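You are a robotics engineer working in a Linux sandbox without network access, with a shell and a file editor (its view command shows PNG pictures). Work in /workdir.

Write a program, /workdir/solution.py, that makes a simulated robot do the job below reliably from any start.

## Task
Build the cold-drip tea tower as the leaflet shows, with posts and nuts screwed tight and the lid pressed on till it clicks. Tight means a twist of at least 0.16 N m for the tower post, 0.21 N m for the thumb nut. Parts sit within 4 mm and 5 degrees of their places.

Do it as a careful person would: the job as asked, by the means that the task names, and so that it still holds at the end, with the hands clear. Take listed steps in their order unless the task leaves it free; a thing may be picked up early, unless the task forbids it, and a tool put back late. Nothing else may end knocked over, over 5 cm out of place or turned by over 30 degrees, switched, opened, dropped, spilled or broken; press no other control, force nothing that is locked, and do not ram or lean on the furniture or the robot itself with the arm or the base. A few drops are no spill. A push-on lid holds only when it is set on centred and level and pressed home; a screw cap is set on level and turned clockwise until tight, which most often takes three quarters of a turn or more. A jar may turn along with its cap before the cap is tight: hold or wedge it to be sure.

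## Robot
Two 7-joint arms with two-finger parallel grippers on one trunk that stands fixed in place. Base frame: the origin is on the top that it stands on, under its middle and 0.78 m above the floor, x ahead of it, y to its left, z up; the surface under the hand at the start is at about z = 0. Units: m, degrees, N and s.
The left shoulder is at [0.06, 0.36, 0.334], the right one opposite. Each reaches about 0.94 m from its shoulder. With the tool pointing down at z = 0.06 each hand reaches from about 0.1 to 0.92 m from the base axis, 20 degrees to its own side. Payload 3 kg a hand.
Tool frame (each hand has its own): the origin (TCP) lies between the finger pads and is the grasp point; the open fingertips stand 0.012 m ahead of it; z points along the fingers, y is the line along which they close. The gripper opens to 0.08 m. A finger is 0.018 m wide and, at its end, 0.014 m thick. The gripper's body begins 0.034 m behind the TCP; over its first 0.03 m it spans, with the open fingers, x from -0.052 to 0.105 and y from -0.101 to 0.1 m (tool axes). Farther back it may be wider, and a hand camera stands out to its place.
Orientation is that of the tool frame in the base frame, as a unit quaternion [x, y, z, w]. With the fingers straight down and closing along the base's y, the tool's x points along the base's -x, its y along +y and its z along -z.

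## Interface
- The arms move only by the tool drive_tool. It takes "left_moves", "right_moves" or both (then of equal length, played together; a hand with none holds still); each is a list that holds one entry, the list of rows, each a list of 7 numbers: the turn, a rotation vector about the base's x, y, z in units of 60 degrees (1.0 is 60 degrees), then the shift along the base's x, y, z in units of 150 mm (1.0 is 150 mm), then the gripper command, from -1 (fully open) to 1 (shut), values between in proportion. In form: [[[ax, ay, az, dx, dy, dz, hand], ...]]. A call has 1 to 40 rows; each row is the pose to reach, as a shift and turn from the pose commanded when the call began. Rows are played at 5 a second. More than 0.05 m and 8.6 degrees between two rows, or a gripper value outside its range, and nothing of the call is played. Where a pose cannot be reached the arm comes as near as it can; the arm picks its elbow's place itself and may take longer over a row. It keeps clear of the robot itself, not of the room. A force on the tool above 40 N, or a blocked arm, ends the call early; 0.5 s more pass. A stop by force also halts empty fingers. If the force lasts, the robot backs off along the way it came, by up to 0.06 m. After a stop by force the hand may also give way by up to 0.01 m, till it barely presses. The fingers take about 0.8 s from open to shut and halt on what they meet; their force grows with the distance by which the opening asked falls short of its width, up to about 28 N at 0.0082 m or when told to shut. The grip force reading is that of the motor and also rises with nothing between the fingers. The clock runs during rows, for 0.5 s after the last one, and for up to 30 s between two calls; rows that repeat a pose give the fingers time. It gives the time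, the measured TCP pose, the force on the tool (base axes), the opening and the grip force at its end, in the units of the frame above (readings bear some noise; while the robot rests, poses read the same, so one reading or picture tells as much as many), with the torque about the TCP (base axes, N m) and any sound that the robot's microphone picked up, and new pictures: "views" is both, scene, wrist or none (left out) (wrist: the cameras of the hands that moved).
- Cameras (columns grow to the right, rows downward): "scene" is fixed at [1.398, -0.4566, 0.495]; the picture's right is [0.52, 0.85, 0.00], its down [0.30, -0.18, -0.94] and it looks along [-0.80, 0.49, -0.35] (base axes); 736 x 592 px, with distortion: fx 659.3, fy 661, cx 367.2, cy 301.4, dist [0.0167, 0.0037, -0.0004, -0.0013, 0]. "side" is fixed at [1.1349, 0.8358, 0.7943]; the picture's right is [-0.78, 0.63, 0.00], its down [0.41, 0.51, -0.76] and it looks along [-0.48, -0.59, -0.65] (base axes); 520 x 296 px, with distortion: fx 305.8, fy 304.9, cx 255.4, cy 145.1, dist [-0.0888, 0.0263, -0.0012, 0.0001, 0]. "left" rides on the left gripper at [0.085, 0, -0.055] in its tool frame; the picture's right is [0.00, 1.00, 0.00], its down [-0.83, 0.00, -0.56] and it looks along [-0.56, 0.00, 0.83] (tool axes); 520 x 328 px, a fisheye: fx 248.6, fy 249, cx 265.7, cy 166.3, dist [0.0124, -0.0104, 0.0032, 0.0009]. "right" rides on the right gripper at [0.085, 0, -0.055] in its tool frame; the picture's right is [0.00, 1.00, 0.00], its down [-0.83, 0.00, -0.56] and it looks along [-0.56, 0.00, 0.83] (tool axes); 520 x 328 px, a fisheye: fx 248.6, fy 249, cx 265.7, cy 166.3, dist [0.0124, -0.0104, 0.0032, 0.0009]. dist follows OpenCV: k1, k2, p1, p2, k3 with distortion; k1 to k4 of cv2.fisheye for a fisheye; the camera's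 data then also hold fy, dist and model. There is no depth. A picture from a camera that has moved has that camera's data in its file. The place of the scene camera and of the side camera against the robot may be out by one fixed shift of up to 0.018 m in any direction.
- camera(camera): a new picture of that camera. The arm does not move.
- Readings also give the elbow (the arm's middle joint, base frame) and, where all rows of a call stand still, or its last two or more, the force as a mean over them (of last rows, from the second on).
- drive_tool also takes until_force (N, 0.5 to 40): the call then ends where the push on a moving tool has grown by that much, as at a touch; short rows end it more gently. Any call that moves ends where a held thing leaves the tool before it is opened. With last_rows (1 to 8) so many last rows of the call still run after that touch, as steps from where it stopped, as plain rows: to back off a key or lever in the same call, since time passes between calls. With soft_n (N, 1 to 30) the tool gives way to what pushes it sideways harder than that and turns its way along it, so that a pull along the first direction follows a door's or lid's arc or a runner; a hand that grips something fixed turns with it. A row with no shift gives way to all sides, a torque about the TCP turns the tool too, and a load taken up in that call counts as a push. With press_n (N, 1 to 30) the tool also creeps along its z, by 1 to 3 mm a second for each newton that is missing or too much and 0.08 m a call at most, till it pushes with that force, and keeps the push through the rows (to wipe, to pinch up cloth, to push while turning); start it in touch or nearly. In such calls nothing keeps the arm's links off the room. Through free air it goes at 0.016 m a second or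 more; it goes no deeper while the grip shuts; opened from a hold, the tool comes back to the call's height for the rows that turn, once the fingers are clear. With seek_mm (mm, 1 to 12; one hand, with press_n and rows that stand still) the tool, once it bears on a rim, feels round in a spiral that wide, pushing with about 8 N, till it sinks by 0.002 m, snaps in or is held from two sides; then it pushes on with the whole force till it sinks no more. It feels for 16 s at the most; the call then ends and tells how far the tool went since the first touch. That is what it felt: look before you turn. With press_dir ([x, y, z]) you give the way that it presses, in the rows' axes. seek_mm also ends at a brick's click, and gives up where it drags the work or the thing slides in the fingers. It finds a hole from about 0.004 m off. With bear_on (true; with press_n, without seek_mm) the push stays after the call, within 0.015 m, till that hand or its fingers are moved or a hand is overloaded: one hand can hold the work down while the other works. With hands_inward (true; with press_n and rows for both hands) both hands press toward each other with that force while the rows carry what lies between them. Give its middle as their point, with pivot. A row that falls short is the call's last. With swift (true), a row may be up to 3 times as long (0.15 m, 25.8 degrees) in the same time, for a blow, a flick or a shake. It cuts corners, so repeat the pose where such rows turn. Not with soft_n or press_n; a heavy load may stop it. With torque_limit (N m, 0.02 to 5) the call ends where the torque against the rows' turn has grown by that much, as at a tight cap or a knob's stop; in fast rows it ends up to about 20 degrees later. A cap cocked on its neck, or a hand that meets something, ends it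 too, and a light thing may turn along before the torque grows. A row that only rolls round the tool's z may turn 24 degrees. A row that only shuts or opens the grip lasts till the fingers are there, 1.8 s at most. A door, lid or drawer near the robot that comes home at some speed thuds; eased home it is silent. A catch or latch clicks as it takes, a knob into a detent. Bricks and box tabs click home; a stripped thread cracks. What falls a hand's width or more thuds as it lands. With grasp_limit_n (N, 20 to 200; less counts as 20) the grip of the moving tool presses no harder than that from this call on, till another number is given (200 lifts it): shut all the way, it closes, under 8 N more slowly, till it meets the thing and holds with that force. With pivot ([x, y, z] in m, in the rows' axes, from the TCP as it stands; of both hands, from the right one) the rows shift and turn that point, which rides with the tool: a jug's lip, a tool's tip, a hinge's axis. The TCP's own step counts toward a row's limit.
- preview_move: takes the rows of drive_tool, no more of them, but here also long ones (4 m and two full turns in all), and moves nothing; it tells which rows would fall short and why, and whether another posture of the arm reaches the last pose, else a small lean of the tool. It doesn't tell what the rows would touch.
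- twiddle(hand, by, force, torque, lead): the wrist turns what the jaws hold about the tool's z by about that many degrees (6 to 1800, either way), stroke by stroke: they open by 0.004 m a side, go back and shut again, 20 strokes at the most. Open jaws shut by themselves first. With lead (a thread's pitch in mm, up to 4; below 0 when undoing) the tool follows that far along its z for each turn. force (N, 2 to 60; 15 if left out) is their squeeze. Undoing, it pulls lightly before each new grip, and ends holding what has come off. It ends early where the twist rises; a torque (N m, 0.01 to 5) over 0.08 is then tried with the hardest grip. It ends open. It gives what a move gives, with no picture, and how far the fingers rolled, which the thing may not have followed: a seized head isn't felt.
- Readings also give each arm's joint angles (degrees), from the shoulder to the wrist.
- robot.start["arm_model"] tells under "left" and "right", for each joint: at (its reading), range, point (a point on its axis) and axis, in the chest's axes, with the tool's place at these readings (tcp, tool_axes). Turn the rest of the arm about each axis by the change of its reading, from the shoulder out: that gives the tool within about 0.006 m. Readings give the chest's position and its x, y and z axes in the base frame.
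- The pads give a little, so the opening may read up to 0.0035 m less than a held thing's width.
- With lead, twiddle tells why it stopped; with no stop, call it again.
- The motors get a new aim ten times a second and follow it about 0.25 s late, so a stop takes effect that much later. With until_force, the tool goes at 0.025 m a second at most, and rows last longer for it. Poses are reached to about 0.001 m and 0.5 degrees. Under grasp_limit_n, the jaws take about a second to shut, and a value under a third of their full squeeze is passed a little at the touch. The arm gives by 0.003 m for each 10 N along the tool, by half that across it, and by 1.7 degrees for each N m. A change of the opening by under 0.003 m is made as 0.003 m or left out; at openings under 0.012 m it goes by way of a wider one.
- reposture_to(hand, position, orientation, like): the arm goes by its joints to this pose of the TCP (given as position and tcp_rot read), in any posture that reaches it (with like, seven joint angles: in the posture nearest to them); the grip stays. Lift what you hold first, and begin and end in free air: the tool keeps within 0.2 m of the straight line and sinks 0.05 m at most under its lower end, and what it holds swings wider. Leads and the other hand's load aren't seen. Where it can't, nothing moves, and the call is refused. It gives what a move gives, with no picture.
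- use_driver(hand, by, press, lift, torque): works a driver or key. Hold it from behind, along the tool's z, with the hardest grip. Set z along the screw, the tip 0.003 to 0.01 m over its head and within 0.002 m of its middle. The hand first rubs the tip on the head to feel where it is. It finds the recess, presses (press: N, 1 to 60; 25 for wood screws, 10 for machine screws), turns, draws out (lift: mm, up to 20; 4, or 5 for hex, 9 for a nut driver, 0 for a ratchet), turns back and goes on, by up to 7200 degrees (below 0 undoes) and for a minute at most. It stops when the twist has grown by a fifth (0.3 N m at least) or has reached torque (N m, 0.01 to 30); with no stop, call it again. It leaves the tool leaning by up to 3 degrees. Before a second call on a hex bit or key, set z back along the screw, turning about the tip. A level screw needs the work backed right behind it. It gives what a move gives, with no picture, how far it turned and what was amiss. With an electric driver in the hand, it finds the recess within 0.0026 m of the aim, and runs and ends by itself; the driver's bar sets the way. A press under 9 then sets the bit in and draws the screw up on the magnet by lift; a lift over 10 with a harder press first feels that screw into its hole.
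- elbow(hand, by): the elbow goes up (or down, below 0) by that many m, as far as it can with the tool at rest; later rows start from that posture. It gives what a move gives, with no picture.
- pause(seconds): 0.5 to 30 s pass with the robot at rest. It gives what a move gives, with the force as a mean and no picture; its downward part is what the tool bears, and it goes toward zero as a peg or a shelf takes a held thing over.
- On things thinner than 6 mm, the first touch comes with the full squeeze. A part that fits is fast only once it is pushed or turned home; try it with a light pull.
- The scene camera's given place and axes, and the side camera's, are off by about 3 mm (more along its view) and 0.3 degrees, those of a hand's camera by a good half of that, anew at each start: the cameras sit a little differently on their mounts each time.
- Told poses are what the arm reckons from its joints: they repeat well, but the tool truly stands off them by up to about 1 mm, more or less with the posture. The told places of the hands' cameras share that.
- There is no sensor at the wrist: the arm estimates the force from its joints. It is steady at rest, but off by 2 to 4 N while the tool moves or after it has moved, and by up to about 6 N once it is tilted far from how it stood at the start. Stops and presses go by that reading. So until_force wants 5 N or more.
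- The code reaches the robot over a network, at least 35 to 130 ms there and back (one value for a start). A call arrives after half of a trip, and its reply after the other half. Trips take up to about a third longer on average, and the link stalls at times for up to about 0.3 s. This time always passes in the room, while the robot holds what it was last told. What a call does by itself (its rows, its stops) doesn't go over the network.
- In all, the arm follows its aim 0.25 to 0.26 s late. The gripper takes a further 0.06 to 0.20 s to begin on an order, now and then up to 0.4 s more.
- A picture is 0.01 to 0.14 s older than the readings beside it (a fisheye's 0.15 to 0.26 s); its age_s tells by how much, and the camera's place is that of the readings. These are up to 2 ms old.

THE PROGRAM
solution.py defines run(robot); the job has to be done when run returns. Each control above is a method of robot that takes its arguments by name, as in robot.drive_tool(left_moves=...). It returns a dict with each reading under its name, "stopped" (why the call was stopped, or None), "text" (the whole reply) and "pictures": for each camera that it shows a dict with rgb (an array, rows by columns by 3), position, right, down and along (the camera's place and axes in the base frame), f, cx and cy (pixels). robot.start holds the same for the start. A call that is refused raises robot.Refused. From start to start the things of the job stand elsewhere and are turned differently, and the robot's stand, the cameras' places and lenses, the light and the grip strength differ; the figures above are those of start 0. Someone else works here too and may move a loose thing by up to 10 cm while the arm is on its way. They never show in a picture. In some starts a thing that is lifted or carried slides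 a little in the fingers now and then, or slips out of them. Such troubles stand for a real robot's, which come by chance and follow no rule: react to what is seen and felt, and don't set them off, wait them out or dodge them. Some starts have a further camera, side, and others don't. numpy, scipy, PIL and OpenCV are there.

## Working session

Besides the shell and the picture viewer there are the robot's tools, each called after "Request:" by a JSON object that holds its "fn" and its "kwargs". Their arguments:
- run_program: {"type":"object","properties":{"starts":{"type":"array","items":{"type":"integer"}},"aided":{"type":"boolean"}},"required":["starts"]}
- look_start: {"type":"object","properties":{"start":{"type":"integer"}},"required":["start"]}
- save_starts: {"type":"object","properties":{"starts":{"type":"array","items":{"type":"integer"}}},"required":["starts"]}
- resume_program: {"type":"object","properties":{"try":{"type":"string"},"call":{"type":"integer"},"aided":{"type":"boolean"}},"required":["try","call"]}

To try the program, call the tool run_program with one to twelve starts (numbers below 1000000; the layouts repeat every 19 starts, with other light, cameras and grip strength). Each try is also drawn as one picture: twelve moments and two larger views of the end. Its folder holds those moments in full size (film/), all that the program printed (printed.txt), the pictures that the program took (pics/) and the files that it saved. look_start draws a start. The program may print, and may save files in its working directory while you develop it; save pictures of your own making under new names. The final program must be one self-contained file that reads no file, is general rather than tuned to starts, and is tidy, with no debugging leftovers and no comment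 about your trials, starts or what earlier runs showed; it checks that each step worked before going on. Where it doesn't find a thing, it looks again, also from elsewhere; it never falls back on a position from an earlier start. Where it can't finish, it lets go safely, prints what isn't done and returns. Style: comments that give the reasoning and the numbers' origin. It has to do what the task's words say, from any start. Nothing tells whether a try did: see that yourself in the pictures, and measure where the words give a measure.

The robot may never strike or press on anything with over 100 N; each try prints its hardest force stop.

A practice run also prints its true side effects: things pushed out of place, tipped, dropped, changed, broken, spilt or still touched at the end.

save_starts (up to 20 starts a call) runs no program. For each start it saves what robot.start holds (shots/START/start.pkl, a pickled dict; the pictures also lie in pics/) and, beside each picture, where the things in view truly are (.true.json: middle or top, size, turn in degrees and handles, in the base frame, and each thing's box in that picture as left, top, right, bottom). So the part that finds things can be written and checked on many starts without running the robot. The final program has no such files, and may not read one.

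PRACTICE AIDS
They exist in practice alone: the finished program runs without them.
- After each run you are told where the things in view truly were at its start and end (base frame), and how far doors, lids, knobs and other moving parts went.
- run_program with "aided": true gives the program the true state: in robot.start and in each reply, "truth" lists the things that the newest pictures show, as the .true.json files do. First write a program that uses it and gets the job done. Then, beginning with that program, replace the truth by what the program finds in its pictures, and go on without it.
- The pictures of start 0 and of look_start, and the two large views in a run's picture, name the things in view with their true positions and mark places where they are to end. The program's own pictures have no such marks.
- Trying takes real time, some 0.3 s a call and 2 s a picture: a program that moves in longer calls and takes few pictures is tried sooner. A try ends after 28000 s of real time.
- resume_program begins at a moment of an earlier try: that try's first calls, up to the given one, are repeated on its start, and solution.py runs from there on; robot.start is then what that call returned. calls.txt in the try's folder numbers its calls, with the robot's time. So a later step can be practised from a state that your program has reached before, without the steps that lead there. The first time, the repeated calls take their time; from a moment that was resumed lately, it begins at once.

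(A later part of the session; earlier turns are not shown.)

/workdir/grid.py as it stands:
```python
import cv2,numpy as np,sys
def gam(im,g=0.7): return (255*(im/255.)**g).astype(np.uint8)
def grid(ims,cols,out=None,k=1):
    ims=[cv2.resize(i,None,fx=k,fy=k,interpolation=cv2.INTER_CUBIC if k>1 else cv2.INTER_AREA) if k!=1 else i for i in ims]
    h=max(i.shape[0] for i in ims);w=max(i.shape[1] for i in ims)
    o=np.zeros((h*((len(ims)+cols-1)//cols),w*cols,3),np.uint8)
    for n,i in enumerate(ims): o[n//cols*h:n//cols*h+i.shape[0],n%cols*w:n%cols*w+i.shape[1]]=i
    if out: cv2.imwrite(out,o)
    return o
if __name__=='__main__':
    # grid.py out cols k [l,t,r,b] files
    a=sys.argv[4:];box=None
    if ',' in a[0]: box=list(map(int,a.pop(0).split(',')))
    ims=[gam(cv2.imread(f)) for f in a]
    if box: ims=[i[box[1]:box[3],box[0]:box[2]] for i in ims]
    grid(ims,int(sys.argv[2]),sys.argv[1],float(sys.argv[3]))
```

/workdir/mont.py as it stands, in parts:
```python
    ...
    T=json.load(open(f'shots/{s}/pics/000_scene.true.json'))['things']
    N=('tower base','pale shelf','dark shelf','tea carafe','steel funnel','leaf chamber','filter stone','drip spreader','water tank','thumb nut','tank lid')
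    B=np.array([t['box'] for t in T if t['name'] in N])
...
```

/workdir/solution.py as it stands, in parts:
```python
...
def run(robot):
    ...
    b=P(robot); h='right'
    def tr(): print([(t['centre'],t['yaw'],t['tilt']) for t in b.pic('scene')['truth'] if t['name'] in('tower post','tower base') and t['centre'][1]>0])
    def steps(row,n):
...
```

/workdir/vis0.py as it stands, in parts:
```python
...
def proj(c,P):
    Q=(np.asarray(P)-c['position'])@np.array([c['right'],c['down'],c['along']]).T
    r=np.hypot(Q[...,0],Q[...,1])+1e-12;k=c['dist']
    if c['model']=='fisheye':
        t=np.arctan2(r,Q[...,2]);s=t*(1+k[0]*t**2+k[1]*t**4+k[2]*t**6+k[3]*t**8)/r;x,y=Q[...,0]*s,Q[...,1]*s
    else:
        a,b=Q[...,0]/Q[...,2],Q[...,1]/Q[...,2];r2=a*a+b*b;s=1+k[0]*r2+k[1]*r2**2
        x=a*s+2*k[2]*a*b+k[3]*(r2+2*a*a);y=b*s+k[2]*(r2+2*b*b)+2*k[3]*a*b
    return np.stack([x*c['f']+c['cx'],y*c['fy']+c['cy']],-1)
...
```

View /workdir/v/a.png

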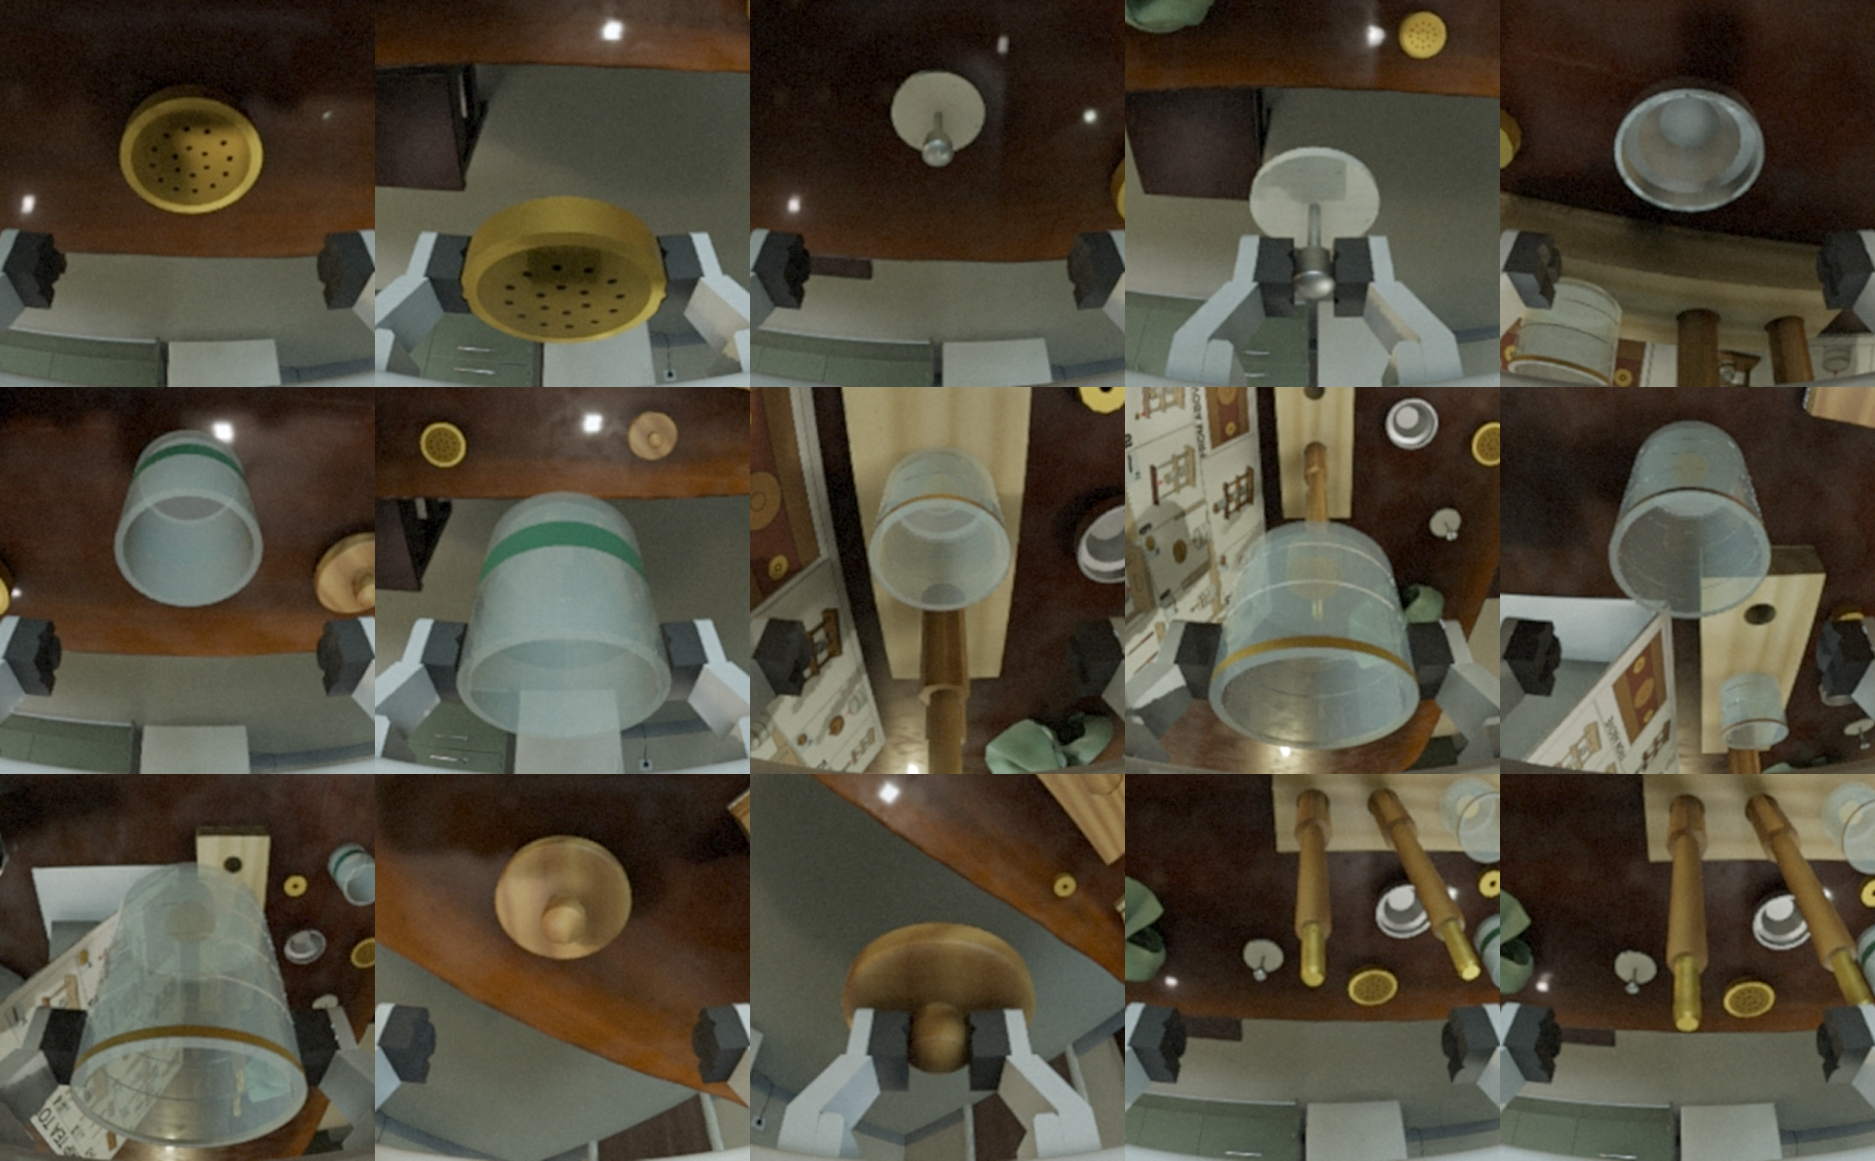

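```bash
cd /workdir; mkdir -p src; cat > src/a_head.py <<'E'
"""Build the cold-drip tea tower in the order of its leaflet.

Every part has a small solid model. The hand cameras find the parts by fitting
the models' edges to their pictures; the same models keep hand and arm clear
of everything when a grasp is chosen. Each part is looked at again just before
it is gripped, measured in the fingers together with the tower, set down by
touch, and checked in its place before the next one is fetched.

Lengths are in m, angles in degrees, forces in N; poses are 4 x 4 matrices.
"""
from collections import namedtuple
from dataclasses import dataclass, field
from functools import cached_property
from itertools import product

import cv2
import numpy as np
from scipy.spatial.transform import Rotation

EX, EY, EZ = np.eye(3)


class Failed(Exception):
    """A step did not work; the message says which and why."""


# ---------------------------------------------------------------- poses

def unit(v):
    return v / (np.linalg.norm(v, axis=-1, keepdims=True) + 1e-12)


def shift(x=0.0, y=0.0, z=0.0):
    pose = np.eye(4)
    pose[:3, 3] = x, y, z
    return pose


def turn(rotvec, about=(0.0, 0.0, 0.0)):
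    """The motion that turns by a rotation vector (degrees) about a point."""
    pose = np.eye(4)
    pose[:3, :3] = cv2.Rodrigues(np.radians(np.asarray(rotvec, float)))[0]
    pose[:3, 3] = about - pose[:3, :3] @ about
    return pose


def inverse(pose):
    return np.linalg.inv(pose)


def apply(pose, points):
    return np.asarray(points) @ pose[:3, :3].T + pose[:3, 3]


def turn_between(start, end):
    return Rotation.from_matrix(end[:3, :3] @ start[:3, :3].T).as_rotvec(degrees=True)


def between(start, end, share):
    """The pose at that share of the straight way from start to end."""
    step = share * (end[:3, 3] - start[:3, 3])
    return shift(*step) @ turn(share * turn_between(start, end), start[:3, 3]) @ start


def swing(a, b):
    """The rotation vector of the least turn from direction a to direction b."""
    axis = np.cross(a, b)
    return unit(axis) * np.degrees(np.arctan2(np.linalg.norm(axis), a @ b))


def tilt_of(pose):
    return np.degrees(np.arccos(np.clip(pose[2, 2], -1, 1)))


def heading(v):
    return np.degrees(np.arctan2(v[1], v[0]))


def tool_pose(position, yaw=0.0, pitch=0.0):
    """Fingers down; at yaw 0 the camera is on the robot's side, and pitch raises it."""
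    return shift(*position) @ turn(yaw * EZ) @ turn((180 + pitch) * EY)
E
cat > src/b_shapes.py <<'E'
# ---------------------------------------------------------------- models of the things

# A drum is a cylinder or cone along z; a ring is a circle that shows as an edge.
Drum = namedtuple("Drum", "low high r_low r_high stuff x", defaults=(0.0,))
Box = namedtuple("Box", "low high stuff", defaults=(None,))
Ring = namedtuple("Ring", "z radius x", defaults=(0.0,))


def circle(ring, step):
    """Points and tangents round a ring."""
    count = int(np.clip(2 * np.pi * ring.radius / step, 12, 120))
    angle = np.arange(count) * 2 * np.pi / count
    out = np.stack([np.cos(angle), np.sin(angle), 0 * angle], 1)
    return out * ring.radius + (ring.x, 0, ring.z), np.cross(EZ, out)


def line(a, b, step):
    """Points and tangents along a straight edge."""
    count = int(np.clip(np.linalg.norm(b - a) / step, 1, 80))
    share = (np.arange(count)[:, None] + 0.5) / count
    return a + share * (b - a), np.tile(unit(b - a), (count, 1))


def lattice(*axes):
    return np.stack(np.meshgrid(*axes, indexing="ij"), -1).reshape(-1, len(axes))


def spaced(low, high, step):
    return np.linspace(low, high, int(np.ceil(abs(high - low) / step)) + 1)


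@dataclass(eq=False)
class Shape:
    """A solid whose origin is the middle of its foot, with z up."""
    name: str
    drums: tuple = ()
    boxes: tuple = ()
    rings: tuple = ()

    @cached_property
    def cloud(self):
        """Points that fill the solid, closer together than a finger is thick."""
        points = [lattice(*(spaced(a, b, 0.009) for a, b in zip(box.low, box.high)))
                  for box in self.boxes]
        for drum in self.drums:
            for z in spaced(drum.low, drum.high, 0.007):
                radius = np.interp(z, drum[:2], drum[2:4])
                radii = spaced(radius, 0, 0.009) if z in drum[:2] else [radius]
                points += [circle(Ring(z, r, drum.x), 0.006)[0] for r in radii]
        return np.concatenate(points)

    @cached_property
    def height(self):
        return self.cloud[:, 2].max()

    @cached_property
    def radius(self):
        return np.hypot(*self.cloud[:, :2].T).max()

    @property
    def is_round(self):
        return not self.boxes

    def hides(self, points, eye, grow=-0.0004):
        """Which points lie behind the solid as seen from eye (glass hides nothing).

        The solid is shrunk a little by default so that its own edges stay in view.
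        """
        ray = points - eye
        ray[np.abs(ray) < 1e-9] = 1e-9
        hidden = np.zeros(len(points), bool)
        for box in self.boxes:
            a, b = (np.subtract(box.low, grow) - eye) / ray, (np.add(box.high, grow) - eye) / ray
            enter, leave = np.minimum(a, b).max(1), np.maximum(a, b).min(1)
            hidden |= np.maximum(enter, 0) < np.minimum(leave, 1)
        flat = (ray[:, :2] ** 2).sum(1)
        for drum in self.drums:
            if drum.stuff == "glass":
                continue
            off = eye[:2] - (drum.x, 0)
            nearest = -(ray[:, :2] @ off) / flat
            radius = min(drum.r_low, drum.r_high) + grow
            half = np.sqrt(np.maximum(nearest ** 2 - (off @ off - radius ** 2) / flat, 0))
            a, b = (drum.low - grow - eye[2]) / ray[:, 2], (drum.high + grow - eye[2]) / ray[:, 2]
            enter = np.maximum(nearest - half, np.minimum(a, b))
            leave = np.minimum(nearest + half, np.maximum(a, b))
            hidden |= np.maximum(enter, 0) < np.minimum(leave, 1)
        return hidden

    def edges(self, eye, step):
        """Points and tangents of the edges and outlines that show from eye."""
        pieces = [circle(ring, step) for ring in self.rings]
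        for drum in self.drums:
            off = eye[:2] - (drum.x, 0)
            distance = np.linalg.norm(off)
            if distance > 1.2 * max(drum.r_low, drum.r_high):
                spread = np.arccos(drum.r_high / distance)
                for angle in np.arctan2(off[1], off[0]) + np.array([-spread, spread]):
                    out = np.array([np.cos(angle), np.sin(angle), 0])
                    pieces.append(line(out * drum.r_low + (drum.x, 0, drum.low),
                                       out * drum.r_high + (drum.x, 0, drum.high), step))
        for box in self.boxes:
            corners = lattice(*zip(box.low, box.high))
            pieces += [line(corners[i], corners[i | bit], step)
                       for i in range(8) for bit in (1, 2, 4) if not i & bit]
        points, tangents = map(np.concatenate, zip(*pieces))
        shown = ~self.hides(points, eye)
        return points[shown], tangents[shown]

    @cached_property
    def patches(self):
        """Points well inside the faces, by material: where its colour is read."""
        found = {}
        for low, high, stuff in self.boxes:
            top = lattice(*(np.linspace(a + 0.008, b - 0.008, 6) for a, b in zip(low[:2], high[:2])),
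                          [high[2]])
            found.setdefault(stuff, []).append(top)
        for drum in self.drums:
            rings = (Ring(drum.high, 0.65 * drum.r_high, drum.x),
                     Ring(drum.low, 0.65 * drum.r_low, drum.x),
                     Ring(np.mean(drum[:2]), np.mean(drum[2:4]), drum.x))
            found.setdefault(drum.stuff, []).extend(circle(ring, 0.005)[0] for ring in rings)
        return {stuff: np.concatenate(points) for stuff, points in found.items() if stuff}


def turned(name, drums, rings):
    """A round part from sizes in mm: drums (z from, z to, diameters, material), rings (z, diameter)."""
    return Shape(name,
                 drums=tuple(Drum(a / 1000, b / 1000, c / 2000, d / 2000, stuff)
                             for a, b, c, d, stuff in drums),
                 rings=tuple(Ring(z / 1000, d / 2000) for z, d in rings))


def board(length, width, height, stuff=None):
    return (Box((-length / 2, -width / 2, 0), (length / 2, width / 2, height), stuff),)


# The kit's sizes, taken from close pictures and from the gripper's opening on each part.
POST_X = 0.080          # studs and shelf holes lie this far from the middle
BASE_TOP = 0.020
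STUD_TOP = 0.034
BLOCK_TOP = 0.034
POST_HOLES, CHAMBER_HOLE, TANK_HOLE = (-0.110, -0.055), 0.015, 0.105    # along the parts block

BASE = Shape("tower base", boxes=board(0.210, 0.120, BASE_TOP, "wood"),
             drums=tuple(Drum(BASE_TOP, STUD_TOP, 0.004, 0.004, None, x) for x in (-POST_X, POST_X)),
             rings=(Ring(BASE_TOP, 0.0285),))
BLOCK = Shape("parts block", boxes=board(0.280, 0.080, BLOCK_TOP, "light wood"),
              rings=(*(Ring(BLOCK_TOP, 0.013, x) for x in POST_HOLES),
                     *(Ring(BLOCK_TOP, 0.011, x) for x in (CHAMBER_HOLE, TANK_HOLE))))
PALE_SHELF, DARK_SHELF = (
    Shape(name, boxes=board(0.200, 0.058, 0.012, stuff),
          rings=(Ring(0.012, 0.0107), Ring(0.012, hole, -POST_X), Ring(0.012, hole, POST_X)))
    for name, stuff, hole in (("pale shelf", "wood", 0.0077), ("dark shelf", "red wood", 0.0047)))
POST = turned("tower post",
              [(0, 94, 23, 23, "wood"), (94, 194, 14, 14, "wood"), (194, 219, 8, 8, None),
               (219, 221, 8, 6, None)],
              [(0, 23), (94, 23), (194, 14), (221, 6)])
CARAFE = turned("tea carafe",
                [(0, 4, 48, 55, "glass"), (4, 62, 55, 55, "glass")],
                [(3, 54), (22, 55.5), (34, 55.5), (62, 55), (62, 48)])
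FUNNEL = turned("steel funnel",
                [(0, 16, 24, 47, None), (16, 27, 58, 58, "steel")],
                [(16, 58), (27, 58), (27, 53)])
CHAMBER, TANK = (
    turned(name,
           [(0, 8, 6, 20, None), (8, 22, 20, 20, "brass"),
            (22, 26, wide - 6, wide, "glass"), (26, top, wide, wide, "glass")],
           [(25, wide - 1), (top - 6, wide + 1), (top - 4, wide + 1), (top, wide), (top, wide - 6)])
    for name, wide, top in (("leaf chamber", 52, 72), ("water tank", 58, 104)))
STONE = turned("filter stone",
               [(0, 6, 42, 42, "white"), (6, 27, 4, 4, None), (27, 37, 12, 12, None)],
               [(1.5, 42), (6, 42), (36, 12)])
SPREADER = turned("drip spreader",
                  [(0, 7, 44, 44, None), (7, 18, 54, 54, "brass")],
                  [(7, 54), (18, 54), (18, 45)])
NUT = turned("thumb nut", [(0, 15, 28, 28, "brass")], [(0, 28), (15, 28), (15, 9)])
LID = turned("tank lid",
             [(0, 8, 51, 51, None), (8, 16, 58, 58, "wood"), (16, 31, 14, 18, None)],
             [(8, 58), (16, 58), (30, 18)])

# Things on the table that the arms must only keep clear of.
TEAPOT = turned("teapot", [(0, 108, 240, 240, None), (108, 135, 80, 80, None)], [(52, 126)])
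BEAKER = turned("steel beaker", [(0, 110, 66, 74, None)], [(110, 74)])
LEAFLET = Shape("leaflet", boxes=board(0.420, 0.282, 0.001, "white"))
LEAFLET_LEAN = 70


@dataclass(eq=False)
class Thing:
    shape: Shape
    pose: np.ndarray
    match: float = 0.0      # how well its model agreed with the last pictures, 0 to 1

    @property
    def name(self):
        return self.shape.name

    @property
    def middle(self):
        return self.at(self.shape.height / 2)

    def at(self, z, x=0.0):
        return apply(self.pose, (x, 0, z))

    def cloud(self):
        return apply(self.pose, self.shape.cloud)

    def moved(self, motion):
        return Thing(self.shape, motion @ self.pose)

    def hides(self, points, eye, **options):
        back = inverse(self.pose)
        return self.shape.hides(apply(back, points), apply(back, eye), **options)


def hand_boxes(opening):
    """The hand as boxes in the tool frame: the fingers first, then the body and what it carries."""
    half = opening / 2
    fingers = [((-0.0095, half, -0.010), (0.0095, half + 0.015, 0.012)),
               ((-0.0105, half + 0.005, -0.022), (0.0105, half + 0.022, -0.010)),
               ((-0.0105, half + 0.008, -0.037), (0.0105, half + 0.030, -0.022))]
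    fingers += [((a[0], -b[1], a[2]), (b[0], -a[1], b[2])) for a, b in fingers]
    body = [((-0.022, -0.101, -0.062), (0.022, 0.101, -0.034)),     # palm
            ((-0.030, -0.104, -0.125), (0.030, 0.104, -0.062)),
            ((-0.052, -0.018, -0.092), (-0.020, 0.018, -0.049)),    # box on its back
            ((-0.045, -0.090, -0.165), (0.045, 0.090, -0.112)),     # flange with its handle
            ((0.072, -0.015, -0.090), (0.113, 0.015, -0.046)),      # camera
            ((0.050, -0.006, -0.100), (0.072, 0.006, -0.074)),      # its strut
            ((0.030, -0.006, -0.110), (0.050, 0.006, -0.087))]
    return tuple(Box(a, b) for a, b in fingers + body)
E
cat > src/c_vision.py <<'E'
# ---------------------------------------------------------------- pictures

def sample(image, pixels):
    """The image's values at pixel positions of any shape (..., 2)."""
    flat = pixels.reshape(-1, 2).astype(np.float32)
    rows = -(-len(flat) // 4096)        # remap takes at most 32767 columns
    if not rows:
        return np.zeros(pixels.shape[:-1] + image.shape[2:], image.dtype)
    where = np.resize(flat, (rows, min(len(flat), 4096), 2))
    values = cv2.remap(image, where, None, cv2.INTER_LINEAR)
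    return values.reshape(-1, *image.shape[2:])[:len(flat)].reshape(pixels.shape[:-1] + image.shape[2:])


def edge_field(image, faint):
    """Each pixel's edge direction as (cos, sin) of twice its angle, so that its sign drops out.

    The length goes to 1 for edges clearly stronger than faint, which makes the field
    indifferent to the light; against clutter a template scores about 0.
    """
    gx = cv2.Sobel(image, cv2.CV_32F, 1, 0, scale=1 / 8)
    gy = cv2.Sobel(image, cv2.CV_32F, 0, 1, scale=1 / 8)
    ones = np.ones(3, np.float32)
    xx, xy, yy = (gx * gx) @ ones, (gx * gy) @ ones, (gy * gy) @ ones
    return np.dstack([xx - yy, 2 * xy]) / (xx + yy + faint ** 2)[..., None]


def doubled(normals):
    x, y = normals[..., 0], normals[..., 1]
    return np.stack([x * x - y * y, 2 * x * y], -1)


class View:
    """A hand camera's picture, with where it was taken from."""
    FAINT = 3.0     # grey levels per pixel: about three times the gradient of the grain
    CONE = 62       # the fisheye's picture ends this far from its axis

    def __init__(self, picture, tool, opening, mount):
        self.tool = tool
        self.hand = Thing(Shape("hand", boxes=hand_boxes(opening)[:7]), tool)
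        self.told = np.eye(4)
        axes = np.array([picture["right"], picture["down"], picture["along"]]).T
        self.told[:3, :3] = Rotation.from_matrix(axes).as_matrix()
        self.told[:3, 3] = picture["position"]
        self.mount = mount      # this camera's correction, shared by all of its views
        self.focal = np.array([picture["f"], picture.get("fy", picture["f"])])
        self.centre = np.array([picture["cx"], picture["cy"]])
        self.bend = np.append(np.asarray(picture["dist"])[::-1], 1.0)
        self.image = cv2.GaussianBlur(picture["rgb"].astype(np.float32), (0, 0), 0.6)
        self.edges = edge_field(self.image, self.FAINT * np.sqrt(3))

    @property
    def pose(self):
        return self.told @ self.mount

    @property
    def eye(self):
        return self.pose[:3, 3]

    def project(self, points):
        pose = self.pose
        local = (points - pose[:3, 3]) @ pose[:3, :3]
        aside = np.hypot(local[..., 0], local[..., 1]) + 1e-12
        angle = np.minimum(np.arctan2(aside, local[..., 2]), 1.5)
        scale = angle * np.polyval(self.bend, angle ** 2) / aside
        return local[..., :2] * scale[..., None] * self.focal + self.centre

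    def within(self, pixels):
        size = np.array(self.image.shape[1::-1])
        aside = np.linalg.norm((pixels - self.centre) / self.focal, axis=-1)
        return ((pixels > 3) & (pixels < size - 4)).all(-1) & (aside < np.radians(self.CONE))

    def shows(self, points, screens=()):
        """Which points are in the picture and behind neither the hand nor one of the screens."""
        shown = self.within(self.project(points)) & ~self.hand.hides(points, self.eye, grow=0.0015)
        for screen in screens:
            shown &= ~screen.hides(points, self.eye)
        return shown

    @cached_property
    def open_area(self):
        """1 where the picture shows the room, 0 on the hand and outside the lens's circle."""
        rows, columns = self.image.shape[:2]
        area = self.within(np.dstack(np.meshgrid(np.arange(columns), np.arange(rows)))).astype(np.uint8)
        for low, high, _ in self.hand.shape.boxes:
            for y in np.linspace(low[1], high[1], 9)[:-1]:     # in slices, as the lens bends lines
                corners = lattice((low[0], high[0]), (y, y + (high[1] - low[1]) / 8), (low[2], high[2]))
                outline = self.project(apply(self.tool, corners)).astype(np.int32)
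                cv2.fillConvexPoly(area, cv2.convexHull(outline), 0)
        return cv2.erode(area, np.ones((9, 9))).astype(np.float32)

    def outline(self, things, screens=(), spacing=3.0):
        """The things' visible edge points, about spacing pixels apart, and their normals in the picture."""
        points, tangents = [], []
        for thing in things:
            step = spacing * np.linalg.norm(thing.middle - self.eye) / self.focal[0]
            spots, along = thing.shape.edges(apply(inverse(thing.pose), self.eye), step)
            spots = apply(thing.pose, spots)
            shown = self.shows(spots, [s for s in (*things, *screens) if s is not thing])
            points.append(spots[shown])
            tangents.append(along[shown] @ thing.pose[:3, :3].T)
        points, tangents = np.concatenate(points), np.concatenate(tangents)
        along = unit(self.project(points + 1e-4 * tangents) - self.project(points))
        return points, along[:, ::-1] * (1, -1)

    def nearest_edges(self, points, normals, reach):
        """For each point, how many pixels along its normal the likeliest edge lies, and how clear it is."""
        steps = np.arange(-np.ceil(reach) - 1.5, np.ceil(reach) + 1.6, 0.5)
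        across = self.project(points)[:, None] + steps[:, None] * normals[:, None]
        beside = (normals[:, ::-1] * (1, -1))[:, None]
        profile = sum(sample(self.image, across + k * beside) for k in (-1, 0, 1)) / 3
        slope = np.linalg.norm(profile[:, 2:] - profile[:, :-2], axis=-1) / np.sqrt(3)
        before, at, after, steps = slope[:, :-2], slope[:, 1:-1], slope[:, 2:], steps[2:-2]
        clear = at ** 2 / (at ** 2 + (1.5 * self.FAINT) ** 2) * ((at >= before) & (at > after))
        best = np.arange(len(points)), np.argmax(clear * np.exp(-(steps / reach) ** 2), 1)
        bow = np.minimum(before[best] + after[best] - 2 * at[best], -1e-6)
        return steps[best[1]] + np.clip((before[best] - after[best]) / bow, -1, 1) / 4, clear[best]

    def pull(self, points, normals):
        """Pixels along the normals for each metre that the points move along x, y and z."""
        here = self.project(points)
        return np.stack([((self.project(points + 1e-5 * axis) - here) * normals).sum(1) / 1e-5
                         for axis in (EX, EY, EZ)], 1)


# ---------------------------------------------------------------- fitting models to pictures

# How far a pose may be expected to be off: along x, y, z (m) and about them (degrees).
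# The 0.7 mm in height allows for the arm's own error of up to 1 mm.
STANDING = np.array([0.02, 0.02, 0.0007, 0.05, 0.05, 10])
LOOSE = np.array([0.02, 0.02, 0.02, 15, 15, 15])
EDGE_NOISE = 1.0        # pixels; more than a single edge's scatter, as neighbours err alike


def edge_equations(view, points, normals, about, reach):
    """Weighted rows of (pixels per shift and per degree about a point) = (pixels missing)."""
    miss, clear = view.nearest_edges(points, normals, reach)
    pull = view.pull(points, normals)
    rows = np.hstack([pull, np.radians(np.cross(points - about, pull))])
    weight = np.sqrt(clear) / (1 + (2.5 * miss / reach) ** 2) / EDGE_NOISE
    return rows * weight[:, None], miss * weight


def fit(things, views, slack, screens=(), reaches=(5, 4, 3, 2, 1.5), about=None):
    """Move the things, as one rigid body, till their edges lie on those in the views.

    slack is a vector like STANDING, or a 6 x n matrix whose columns are the likely motions.
    """
    modes = np.diag(slack) if np.ndim(slack) == 1 else slack
    about = things[0].middle if about is None else about
    used = np.zeros(modes.shape[1])
    for reach in reaches:
        outlines = [(view, *view.outline(things, screens)) for view in views]
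        moved = np.eye(4)
        for _ in range(2):
            rows, miss = map(np.concatenate, zip(*(
                edge_equations(view, apply(moved, points), normals, about, reach)
                for view, points, normals in outlines)))
            rows = rows @ modes
            change = np.linalg.solve(rows.T @ rows + np.eye(len(used)), rows.T @ miss - used)
            used += change
            step = modes @ change
            moved = shift(*step[:3]) @ turn(step[3:], about) @ moved
            about = about + step[:3]
        for thing in things:
            thing.pose = moved @ thing.pose


def agreement(things, views, shifts=np.zeros((1, 3)), screens=(), spacing=3.0):
    """For each shift of the things, the share of their outline that the views bear out."""
    total, count = np.zeros(len(shifts)), 10      # a few points alone prove nothing
    for view in views:
        points, normals = view.outline(things, screens, spacing)
        found = sample(view.edges, view.project(points + shifts[:, None]))
        total += np.einsum("spk,pk->s", found, doubled(normals))
        count += len(points)
    return total / count


def slide(things, views, shifts, screens=()):
    """Move the things by that one of the shifts which agrees best; gives the agreement."""
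    scores = agreement(things, views, shifts, screens, spacing=5.0)
    for thing in things:
        thing.pose = shift(*shifts[np.argmax(scores)]) @ thing.pose
    return scores.max()


def level_shifts(reach, step):
    side = spaced(-reach, reach, step)
    return lattice(side, side, [0.0])


def colours(thing, views, screens=()):
    """The median colour that the views show on each of the thing's materials."""
    found = {}
    for stuff, patch in thing.shape.patches.items():
        points = apply(thing.pose, patch)
        seen = np.concatenate([sample(view.image, view.project(points[view.shows(points, (thing, *screens))]))
                               for view in views])
        if len(seen) >= 5 * len(views):
            found[stuff] = np.median(seen, 0)
    return found
E
cat > dev.py <<'E'
"""offline helpers: from dev import *"""
import glob,pickle,json,time
for f in sorted(glob.glob('/workdir/src/*.py')): exec(compile(open(f).read(),f,'exec'))
from grid import grid,gam
np.set_printoptions(precision=4,suppress=True,linewidth=170)
SH={s.name:s for s in list(globals().values()) if isinstance(s,Shape)}
def tool_of(st,h):
    T=np.eye(4);T[:3,:3]=Rotation.from_quat(st[h+'_tcp_rot']).as_matrix();T[:3,3]=st[h+'_position'];return T
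def true_thing(t):
    s=SH[t['name']];return Thing(s,shift(*t['centre'])@turn(t['yaw']*EZ)@shift(0,0,-t['size'][2]/2))
def load_survey(d):
    L=pickle.load(open(d+'/survey.pkl','rb'));M={'left':np.eye(4),'right':np.eye(4)}
    V=[View(st['pictures'][h],tool_of(st,h),st[h+'_grip_width'],M[h]) for st in L for h in M if h in st['pictures']]
    T={(t['name'],tuple(np.round(t['centre'],2))):t for st in L for t in st['truth'] if 'centre' in t}
    return V,list(T.values())
def draw(v,things,k=3,crop=True,screens=(),pad=12):
    im=cv2.resize(gam(v.image.clip(0,255))[...,::-1],None,fx=k,fy=k,interpolation=cv2.INTER_CUBIC)
    if not things: return im
    u=(v.project(v.outline(things,screens)[0])+.5)*k-.5
    for p in np.round(u).astype(int): im[p[1]:p[1]+1+(k>2.5),p[0]:p[0]+1+(k>2.5)]=(255,0,255)
    if crop and len(u):
        a=np.maximum(u.min(0).astype(int)-int(pad*k),0);b=u.max(0).astype(int)+int(pad*k);im=im[a[1]:b[1],a[0]:b[0]]
    return im
def tiles(ims,cols,size,out='/workdir/v/a.png'):
    grid([cv2.resize(i,None,fx=size/max(i.shape[:2]),fy=size/max(i.shape[:2]),interpolation=cv2.INTER_AREA) for i in ims],cols,out)
E
cat > t.py <<'E'
from dev import *
L=pickle.load(open('runs/004_start11/log.pkl','rb'));L=[l for l in L if l[0]=='right'];M=np.eye(4)
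V=[View(r['pictures'][h],tool_of(st,h),st[h+'_grip_width'],M) for h,r,st in L]
T={t['name']:t for l in L[::-1] for t in l[1]['truth'][::-1] if 'centre' in t and t['centre'][2]<.12}
ims=[]
for i,n in enumerate(['drip spreader','filter stone','steel funnel','tea carafe','leaf chamber','water tank','tank lid','tower post']):
    t=true_thing(T[n]);p0=t.middle;vs=V[3*i:3*i+2];t0=time.time()
    slide([t],vs,level_shifts(.004,.0005));fit([t],vs,STANDING*[1,1,3,1,1,1],reaches=(3,2,1.5));print(n,(t.middle-p0)*1000,agreement([t],vs),time.time()-t0,colours(t,vs))
    ims.append(draw(vs[1],[t]))
tiles(ims,4,470)
E
python3 t.py
```

```text
drip spreader [-1.4082  0.086  -1.9407] [0.7737] 0.026865243911743164 {'brass': array([35.1061, 24.9949,  5.3333], dtype=float32)}
filter stone [-1.5106 -0.4345 -2.6614] [0.8293] 0.02373051643371582 {'white': array([78.3916, 78.7296, 61.7107], dtype=float32)}
steel funnel [ 0.4892  0.262  -1.5786] [0.6863] 0.028221845626831055 {'steel': array([44.5803, 44.8848, 37.4597], dtype=float32)}
tea carafe [-1.5038 -0.6497 -1.1812] [0.4869] 0.06905341148376465 {'glass': array([72.2194, 84.4591, 78.3976], dtype=float32)}
leaf chamber [-0.9023  0.8063 -0.0208] [0.4329] 0.05102181434631348 {'brass': array([87.9393, 94.2798, 74.0684], dtype=float32), 'glass': array([88.6453, 94.6203, 76.4401], dtype=float32)}
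water tank [-0.3489  0.5693  0.0462] [0.5021] 0.05958962440490723 {'brass': array([70.52  , 76.0591, 60.2654], dtype=float32), 'glass': array([66.7076, 76.9825, 67.5384], dtype=float32)}
tank lid [-0.2191 -1.026  -3.7326] [0.7107] 0.0285189151763916 {'wood': array([69.4635, 49.6045, 23.255 ], dtype=float32)}
tower post [-2.4021 -0.6432 -1.9011] [0.5921] 0.031136035919189453 {'wood': array([68.2229, 48.2524, 20.4817], dtype=float32)}
```

View /workdir/v/a.png

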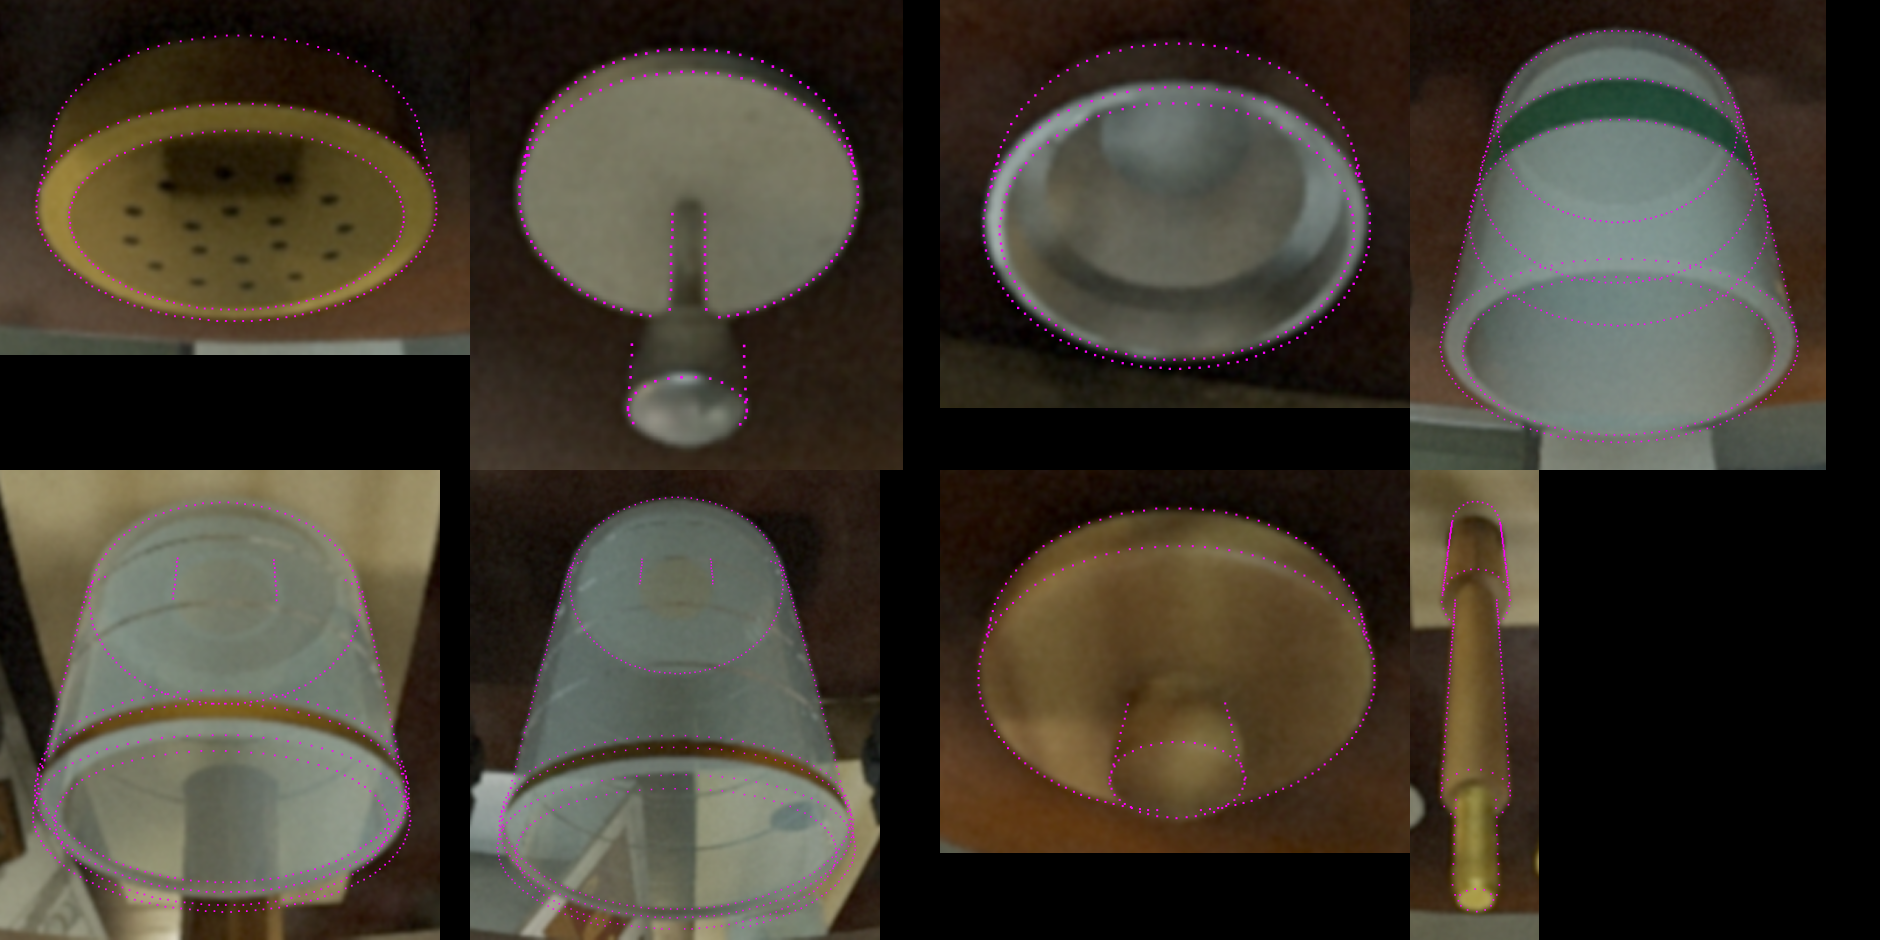

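```bash
cd /workdir
python3 - <<'E'
import re
s=open('src/b_shapes.py').read()
s=s.replace('''            if drum.stuff == "glass":
                continue
''','').replace(" as seen from eye (glass hides nothing)."," as seen from eye.")
s=s.replace("(top - 6, wide + 1), (top - 4, wide + 1)","(top - 5, wide + 1), (top - 2.5, wide + 1)")
open('src/b_shapes.py','w').write(s)
E
cat > src/d_search.py <<'E'
# ---------------------------------------------------------------- finding things on the table

class Chart:
    """Several views laid over each other on level planes above a patch of the table.

    An outline is sharp only on the plane at its own height, where all views agree on it;
    reflections and things of another height smear out.
    """
    CELL = 0.002

    def __init__(self, views, low, high):
        xs, ys = (np.arange(a, b, self.CELL) for a, b in zip(low, high))
        self.ground = np.dstack([*np.meshgrid(xs, ys), np.zeros((len(ys), len(xs)))])
        self.views = views
        self.fields = {}

    def layers(self, z):
        """Each view's picture of the plane at height z, and a weight that favours steep, near sight."""
        rows, columns = self.ground.shape[:2]
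        coarse = cv2.resize(self.ground, (columns // 3, rows // 3)) + z * EZ
        for view in self.views:
            ray = view.eye - coarse
            steep = np.clip(unit(ray)[..., 2], 0, 1) ** 3 / np.linalg.norm(ray, axis=-1)
            pixels, steep = (cv2.resize(a.astype(np.float32), (columns, rows))
                             for a in (view.project(coarse), steep))
            yield (cv2.remap(view.image, pixels, None, cv2.INTER_LINEAR),
                   cv2.remap(view.open_area, pixels, None, cv2.INTER_NEAREST) * steep)

    def edges(self, z):
        level = round(z / 0.004)
        if level not in self.fields:
            total, weights = 0, 0.2
            for image, weight in self.layers(level * 0.004):
                total = total + edge_field(image, 2.5 * View.FAINT) * weight[..., None]
                weights = weights + weight
            self.fields[level] = total / weights[..., None]
        return self.fields[level]

    def matches(self, z, points, tangents):
        """For each cell, how well a level outline at height z, centred there, is borne out."""
        cells = np.round(points[:, :2] / self.CELL).astype(int)
        half = np.abs(cells).max()
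        kernel = np.zeros((2 * half + 1, 2 * half + 1, 2), np.float32)
        np.add.at(kernel, (cells[:, 1] + half, cells[:, 0] + half), -doubled(tangents) / len(points))
        return sum(cv2.filter2D(self.edges(z)[..., k], -1, kernel[..., k], borderType=cv2.BORDER_CONSTANT)
                   for k in (0, 1))

    def colour(self, z):
        """The plane's colour, taken from the darker views: a glint on the table is in few of them."""
        total, weights = 0, 1e-9
        for image, weight in self.layers(z):
            weight = weight / (image.sum(2) / 100 + 0.3) ** 2
            total, weights = total + image * weight[..., None], weights + weight
        return total / weights[..., None]

    def peaks(self, scores, count):
        """The best cells (row, column) that are at least 2 cm from a better one."""
        cells = np.argwhere(scores >= cv2.dilate(scores, np.ones((21, 21))))
        return [tuple(cell) for cell in cells[np.argsort(-scores[tuple(cells.T)])[:count]]]

    def round_guesses(self, shape, count=5):
        ring = max(shape.rings, key=lambda r: (round(r.radius / 0.004), r.z))
        scores = self.matches(ring.z, *circle(ring, 0.001))
        return [Thing(shape, shift(*self.ground[cell]), scores[cell]) for cell in self.peaks(scores, count)]

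    def board_guesses(self, shape, count=3):
        low, high, _ = shape.boxes[0]
        points, tangents = shape.edges(EZ, 0.002)
        yaws = np.arange(0, 180, 3)
        scores = np.array([self.matches(max(high[2], BASE_TOP), apply(spin, points), apply(spin, tangents))
                           for spin in (turn(yaw * EZ) for yaw in yaws)])
        return [Thing(shape, shift(*self.ground[cell]) @ turn(yaws[scores.argmax(0)[cell]] * EZ)
                      @ shift(z=max(BASE_TOP - high[2], 0)), scores.max(0)[cell])
                for cell in self.peaks(scores.max(0), count)]
E
cat > t.py <<'E'
from dev import *
ims=[]
for s in (19,20,23,27,31,32):
    V,T=load_survey(f'runs/003_start{s}');t0=time.time();C=Chart(V,(.12,-.62),(.95,.76));o=[]
    for sh in (BASE,BLOCK,PALE_SHELF,DARK_SHELF,CARAFE,FUNNEL,STONE,SPREADER,NUT,LID,CHAMBER,TANK):
        G=C.round_guesses(sh) if sh.is_round else C.board_guesses(sh)
        ok=[min(np.linalg.norm(g.middle[:2]-t['centre'][:2]) for t in T if t['name']==sh.name)<.008 for g in G]
        o.append(sh.name.split()[-1][:3]+' '+' '.join(f"{g.match*100:.0f}{'*' if k else ''}" for g,k in list(zip(G,ok))[:3]))
    print(s,'|'.join(o),round(time.time()-t0,1))
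    print('  ',[(g.middle[:2].round(3).tolist(),round(float(g.match),2)) for sh in (TEAPOT,BEAKER) for g in C.round_guesses(sh,2)],[(t['name'],t['centre'],t['size']) for t in T if t['name'] not in SH and 'bowl' not in t['name'] and 'lid' not in t['name'] and 'rest' not in t['name'] and 'size' in t])
    ims.append(gam(C.colour(.025).clip(0,255),.6)[...,::-1].transpose(1,0,2))
grid(ims,3,'v/a.png',.9)
E
python3 t.py
```

```text
19 bas 65* 27 23|blo 70* 29 29|she 69 61* 43|she 73* 60 45|car 69* 41 37|fun 83* 66 53|sto 87* 57 50|spr 85* 68 56|nut 92* 92* 64|lid 84 81* 56|cha 57 42 36|tan 73* 49 48 9.9
   [([0.276, -0.42], 0.25), ([0.272, -0.392], 0.24), ([0.226, 0.108], 0.44), ([0.34, 0.638], 0.43)] []
20 bas 64* 26 25|blo 62* 31 26|she 62* 55 45|she 62 57* 48|car 68* 36 33|fun 89* 64 44|sto 87* 54 46|spr 80* 69 65|nut 91* 88* 37|lid 87* 85 64|cha 65 35 31|tan 47 47 33 8.7
   [([0.282, -0.436], 0.25), ([0.58, -0.512], 0.24), ([0.302, 0.53], 0.36), ([0.282, -0.35], 0.31)] []
23 bas 67* 31 25|blo 69* 30 24|she 65* 55 41|she 64 57* 43|car 58* 32 29|fun 78* 46 42|sto 77* 55 48|spr 82* 61 52|nut 86* 81* 47|lid 81 78* 55|cha 49 36 35|tan 44 34 31 8.6
   [([0.714, -0.528], 0.23), ([0.32, -0.368], 0.2), ([0.322, -0.042], 0.42), ([0.424, 0.526], 0.37)] []
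27 bas 71* 31 30|blo 72* 31 31|she 81* 70 44|she 81 73* 46|car 78* 58 35|fun 92* 60 51|sto 92* 46 43|spr 88* 66 54|nut 94* 91* 41|lid 87 83* 67|cha 69 66* 30|tan 53 47 37 9.2
   [([0.58, -0.514], 0.28), ([0.206, -0.168], 0.27), ([0.298, -0.464], 0.39), ([0.308, 0.524], 0.35)] []
31 bas 68* 27 25|blo 70* 32 29|she 80* 70 45|she 80 74* 47|car 75* 30 29|fun 78* 54 53|sto 90* 53 41|spr 82* 58 47|nut 89* 88* 41|lid 86 59 55*|cha 61 29 28|tan 43 42 41 8.4
   [([0.23, -0.39], 0.25), ([0.624, -0.514], 0.21), ([0.238, 0.388], 0.38), ([0.228, -0.036], 0.37)] []
32 bas 65* 26 25|blo 58* 28 26|she 65* 55 40|she 65 58* 42|car 61* 52 33|fun 84* 60 38|sto 81* 57 52|spr 84* 60 52|nut 89* 83* 57|lid 83 74* 59|cha 62* 55 31|tan 44 37 31* 8.5
   [([0.298, -0.4], 0.22), ([0.724, -0.43], 0.21), ([0.422, 0.602], 0.45), ([0.318, 0.064], 0.42)] [('dark teapot', [0.4, 0.28, 0.053], [0.227, 0.126, 0.107])]
```

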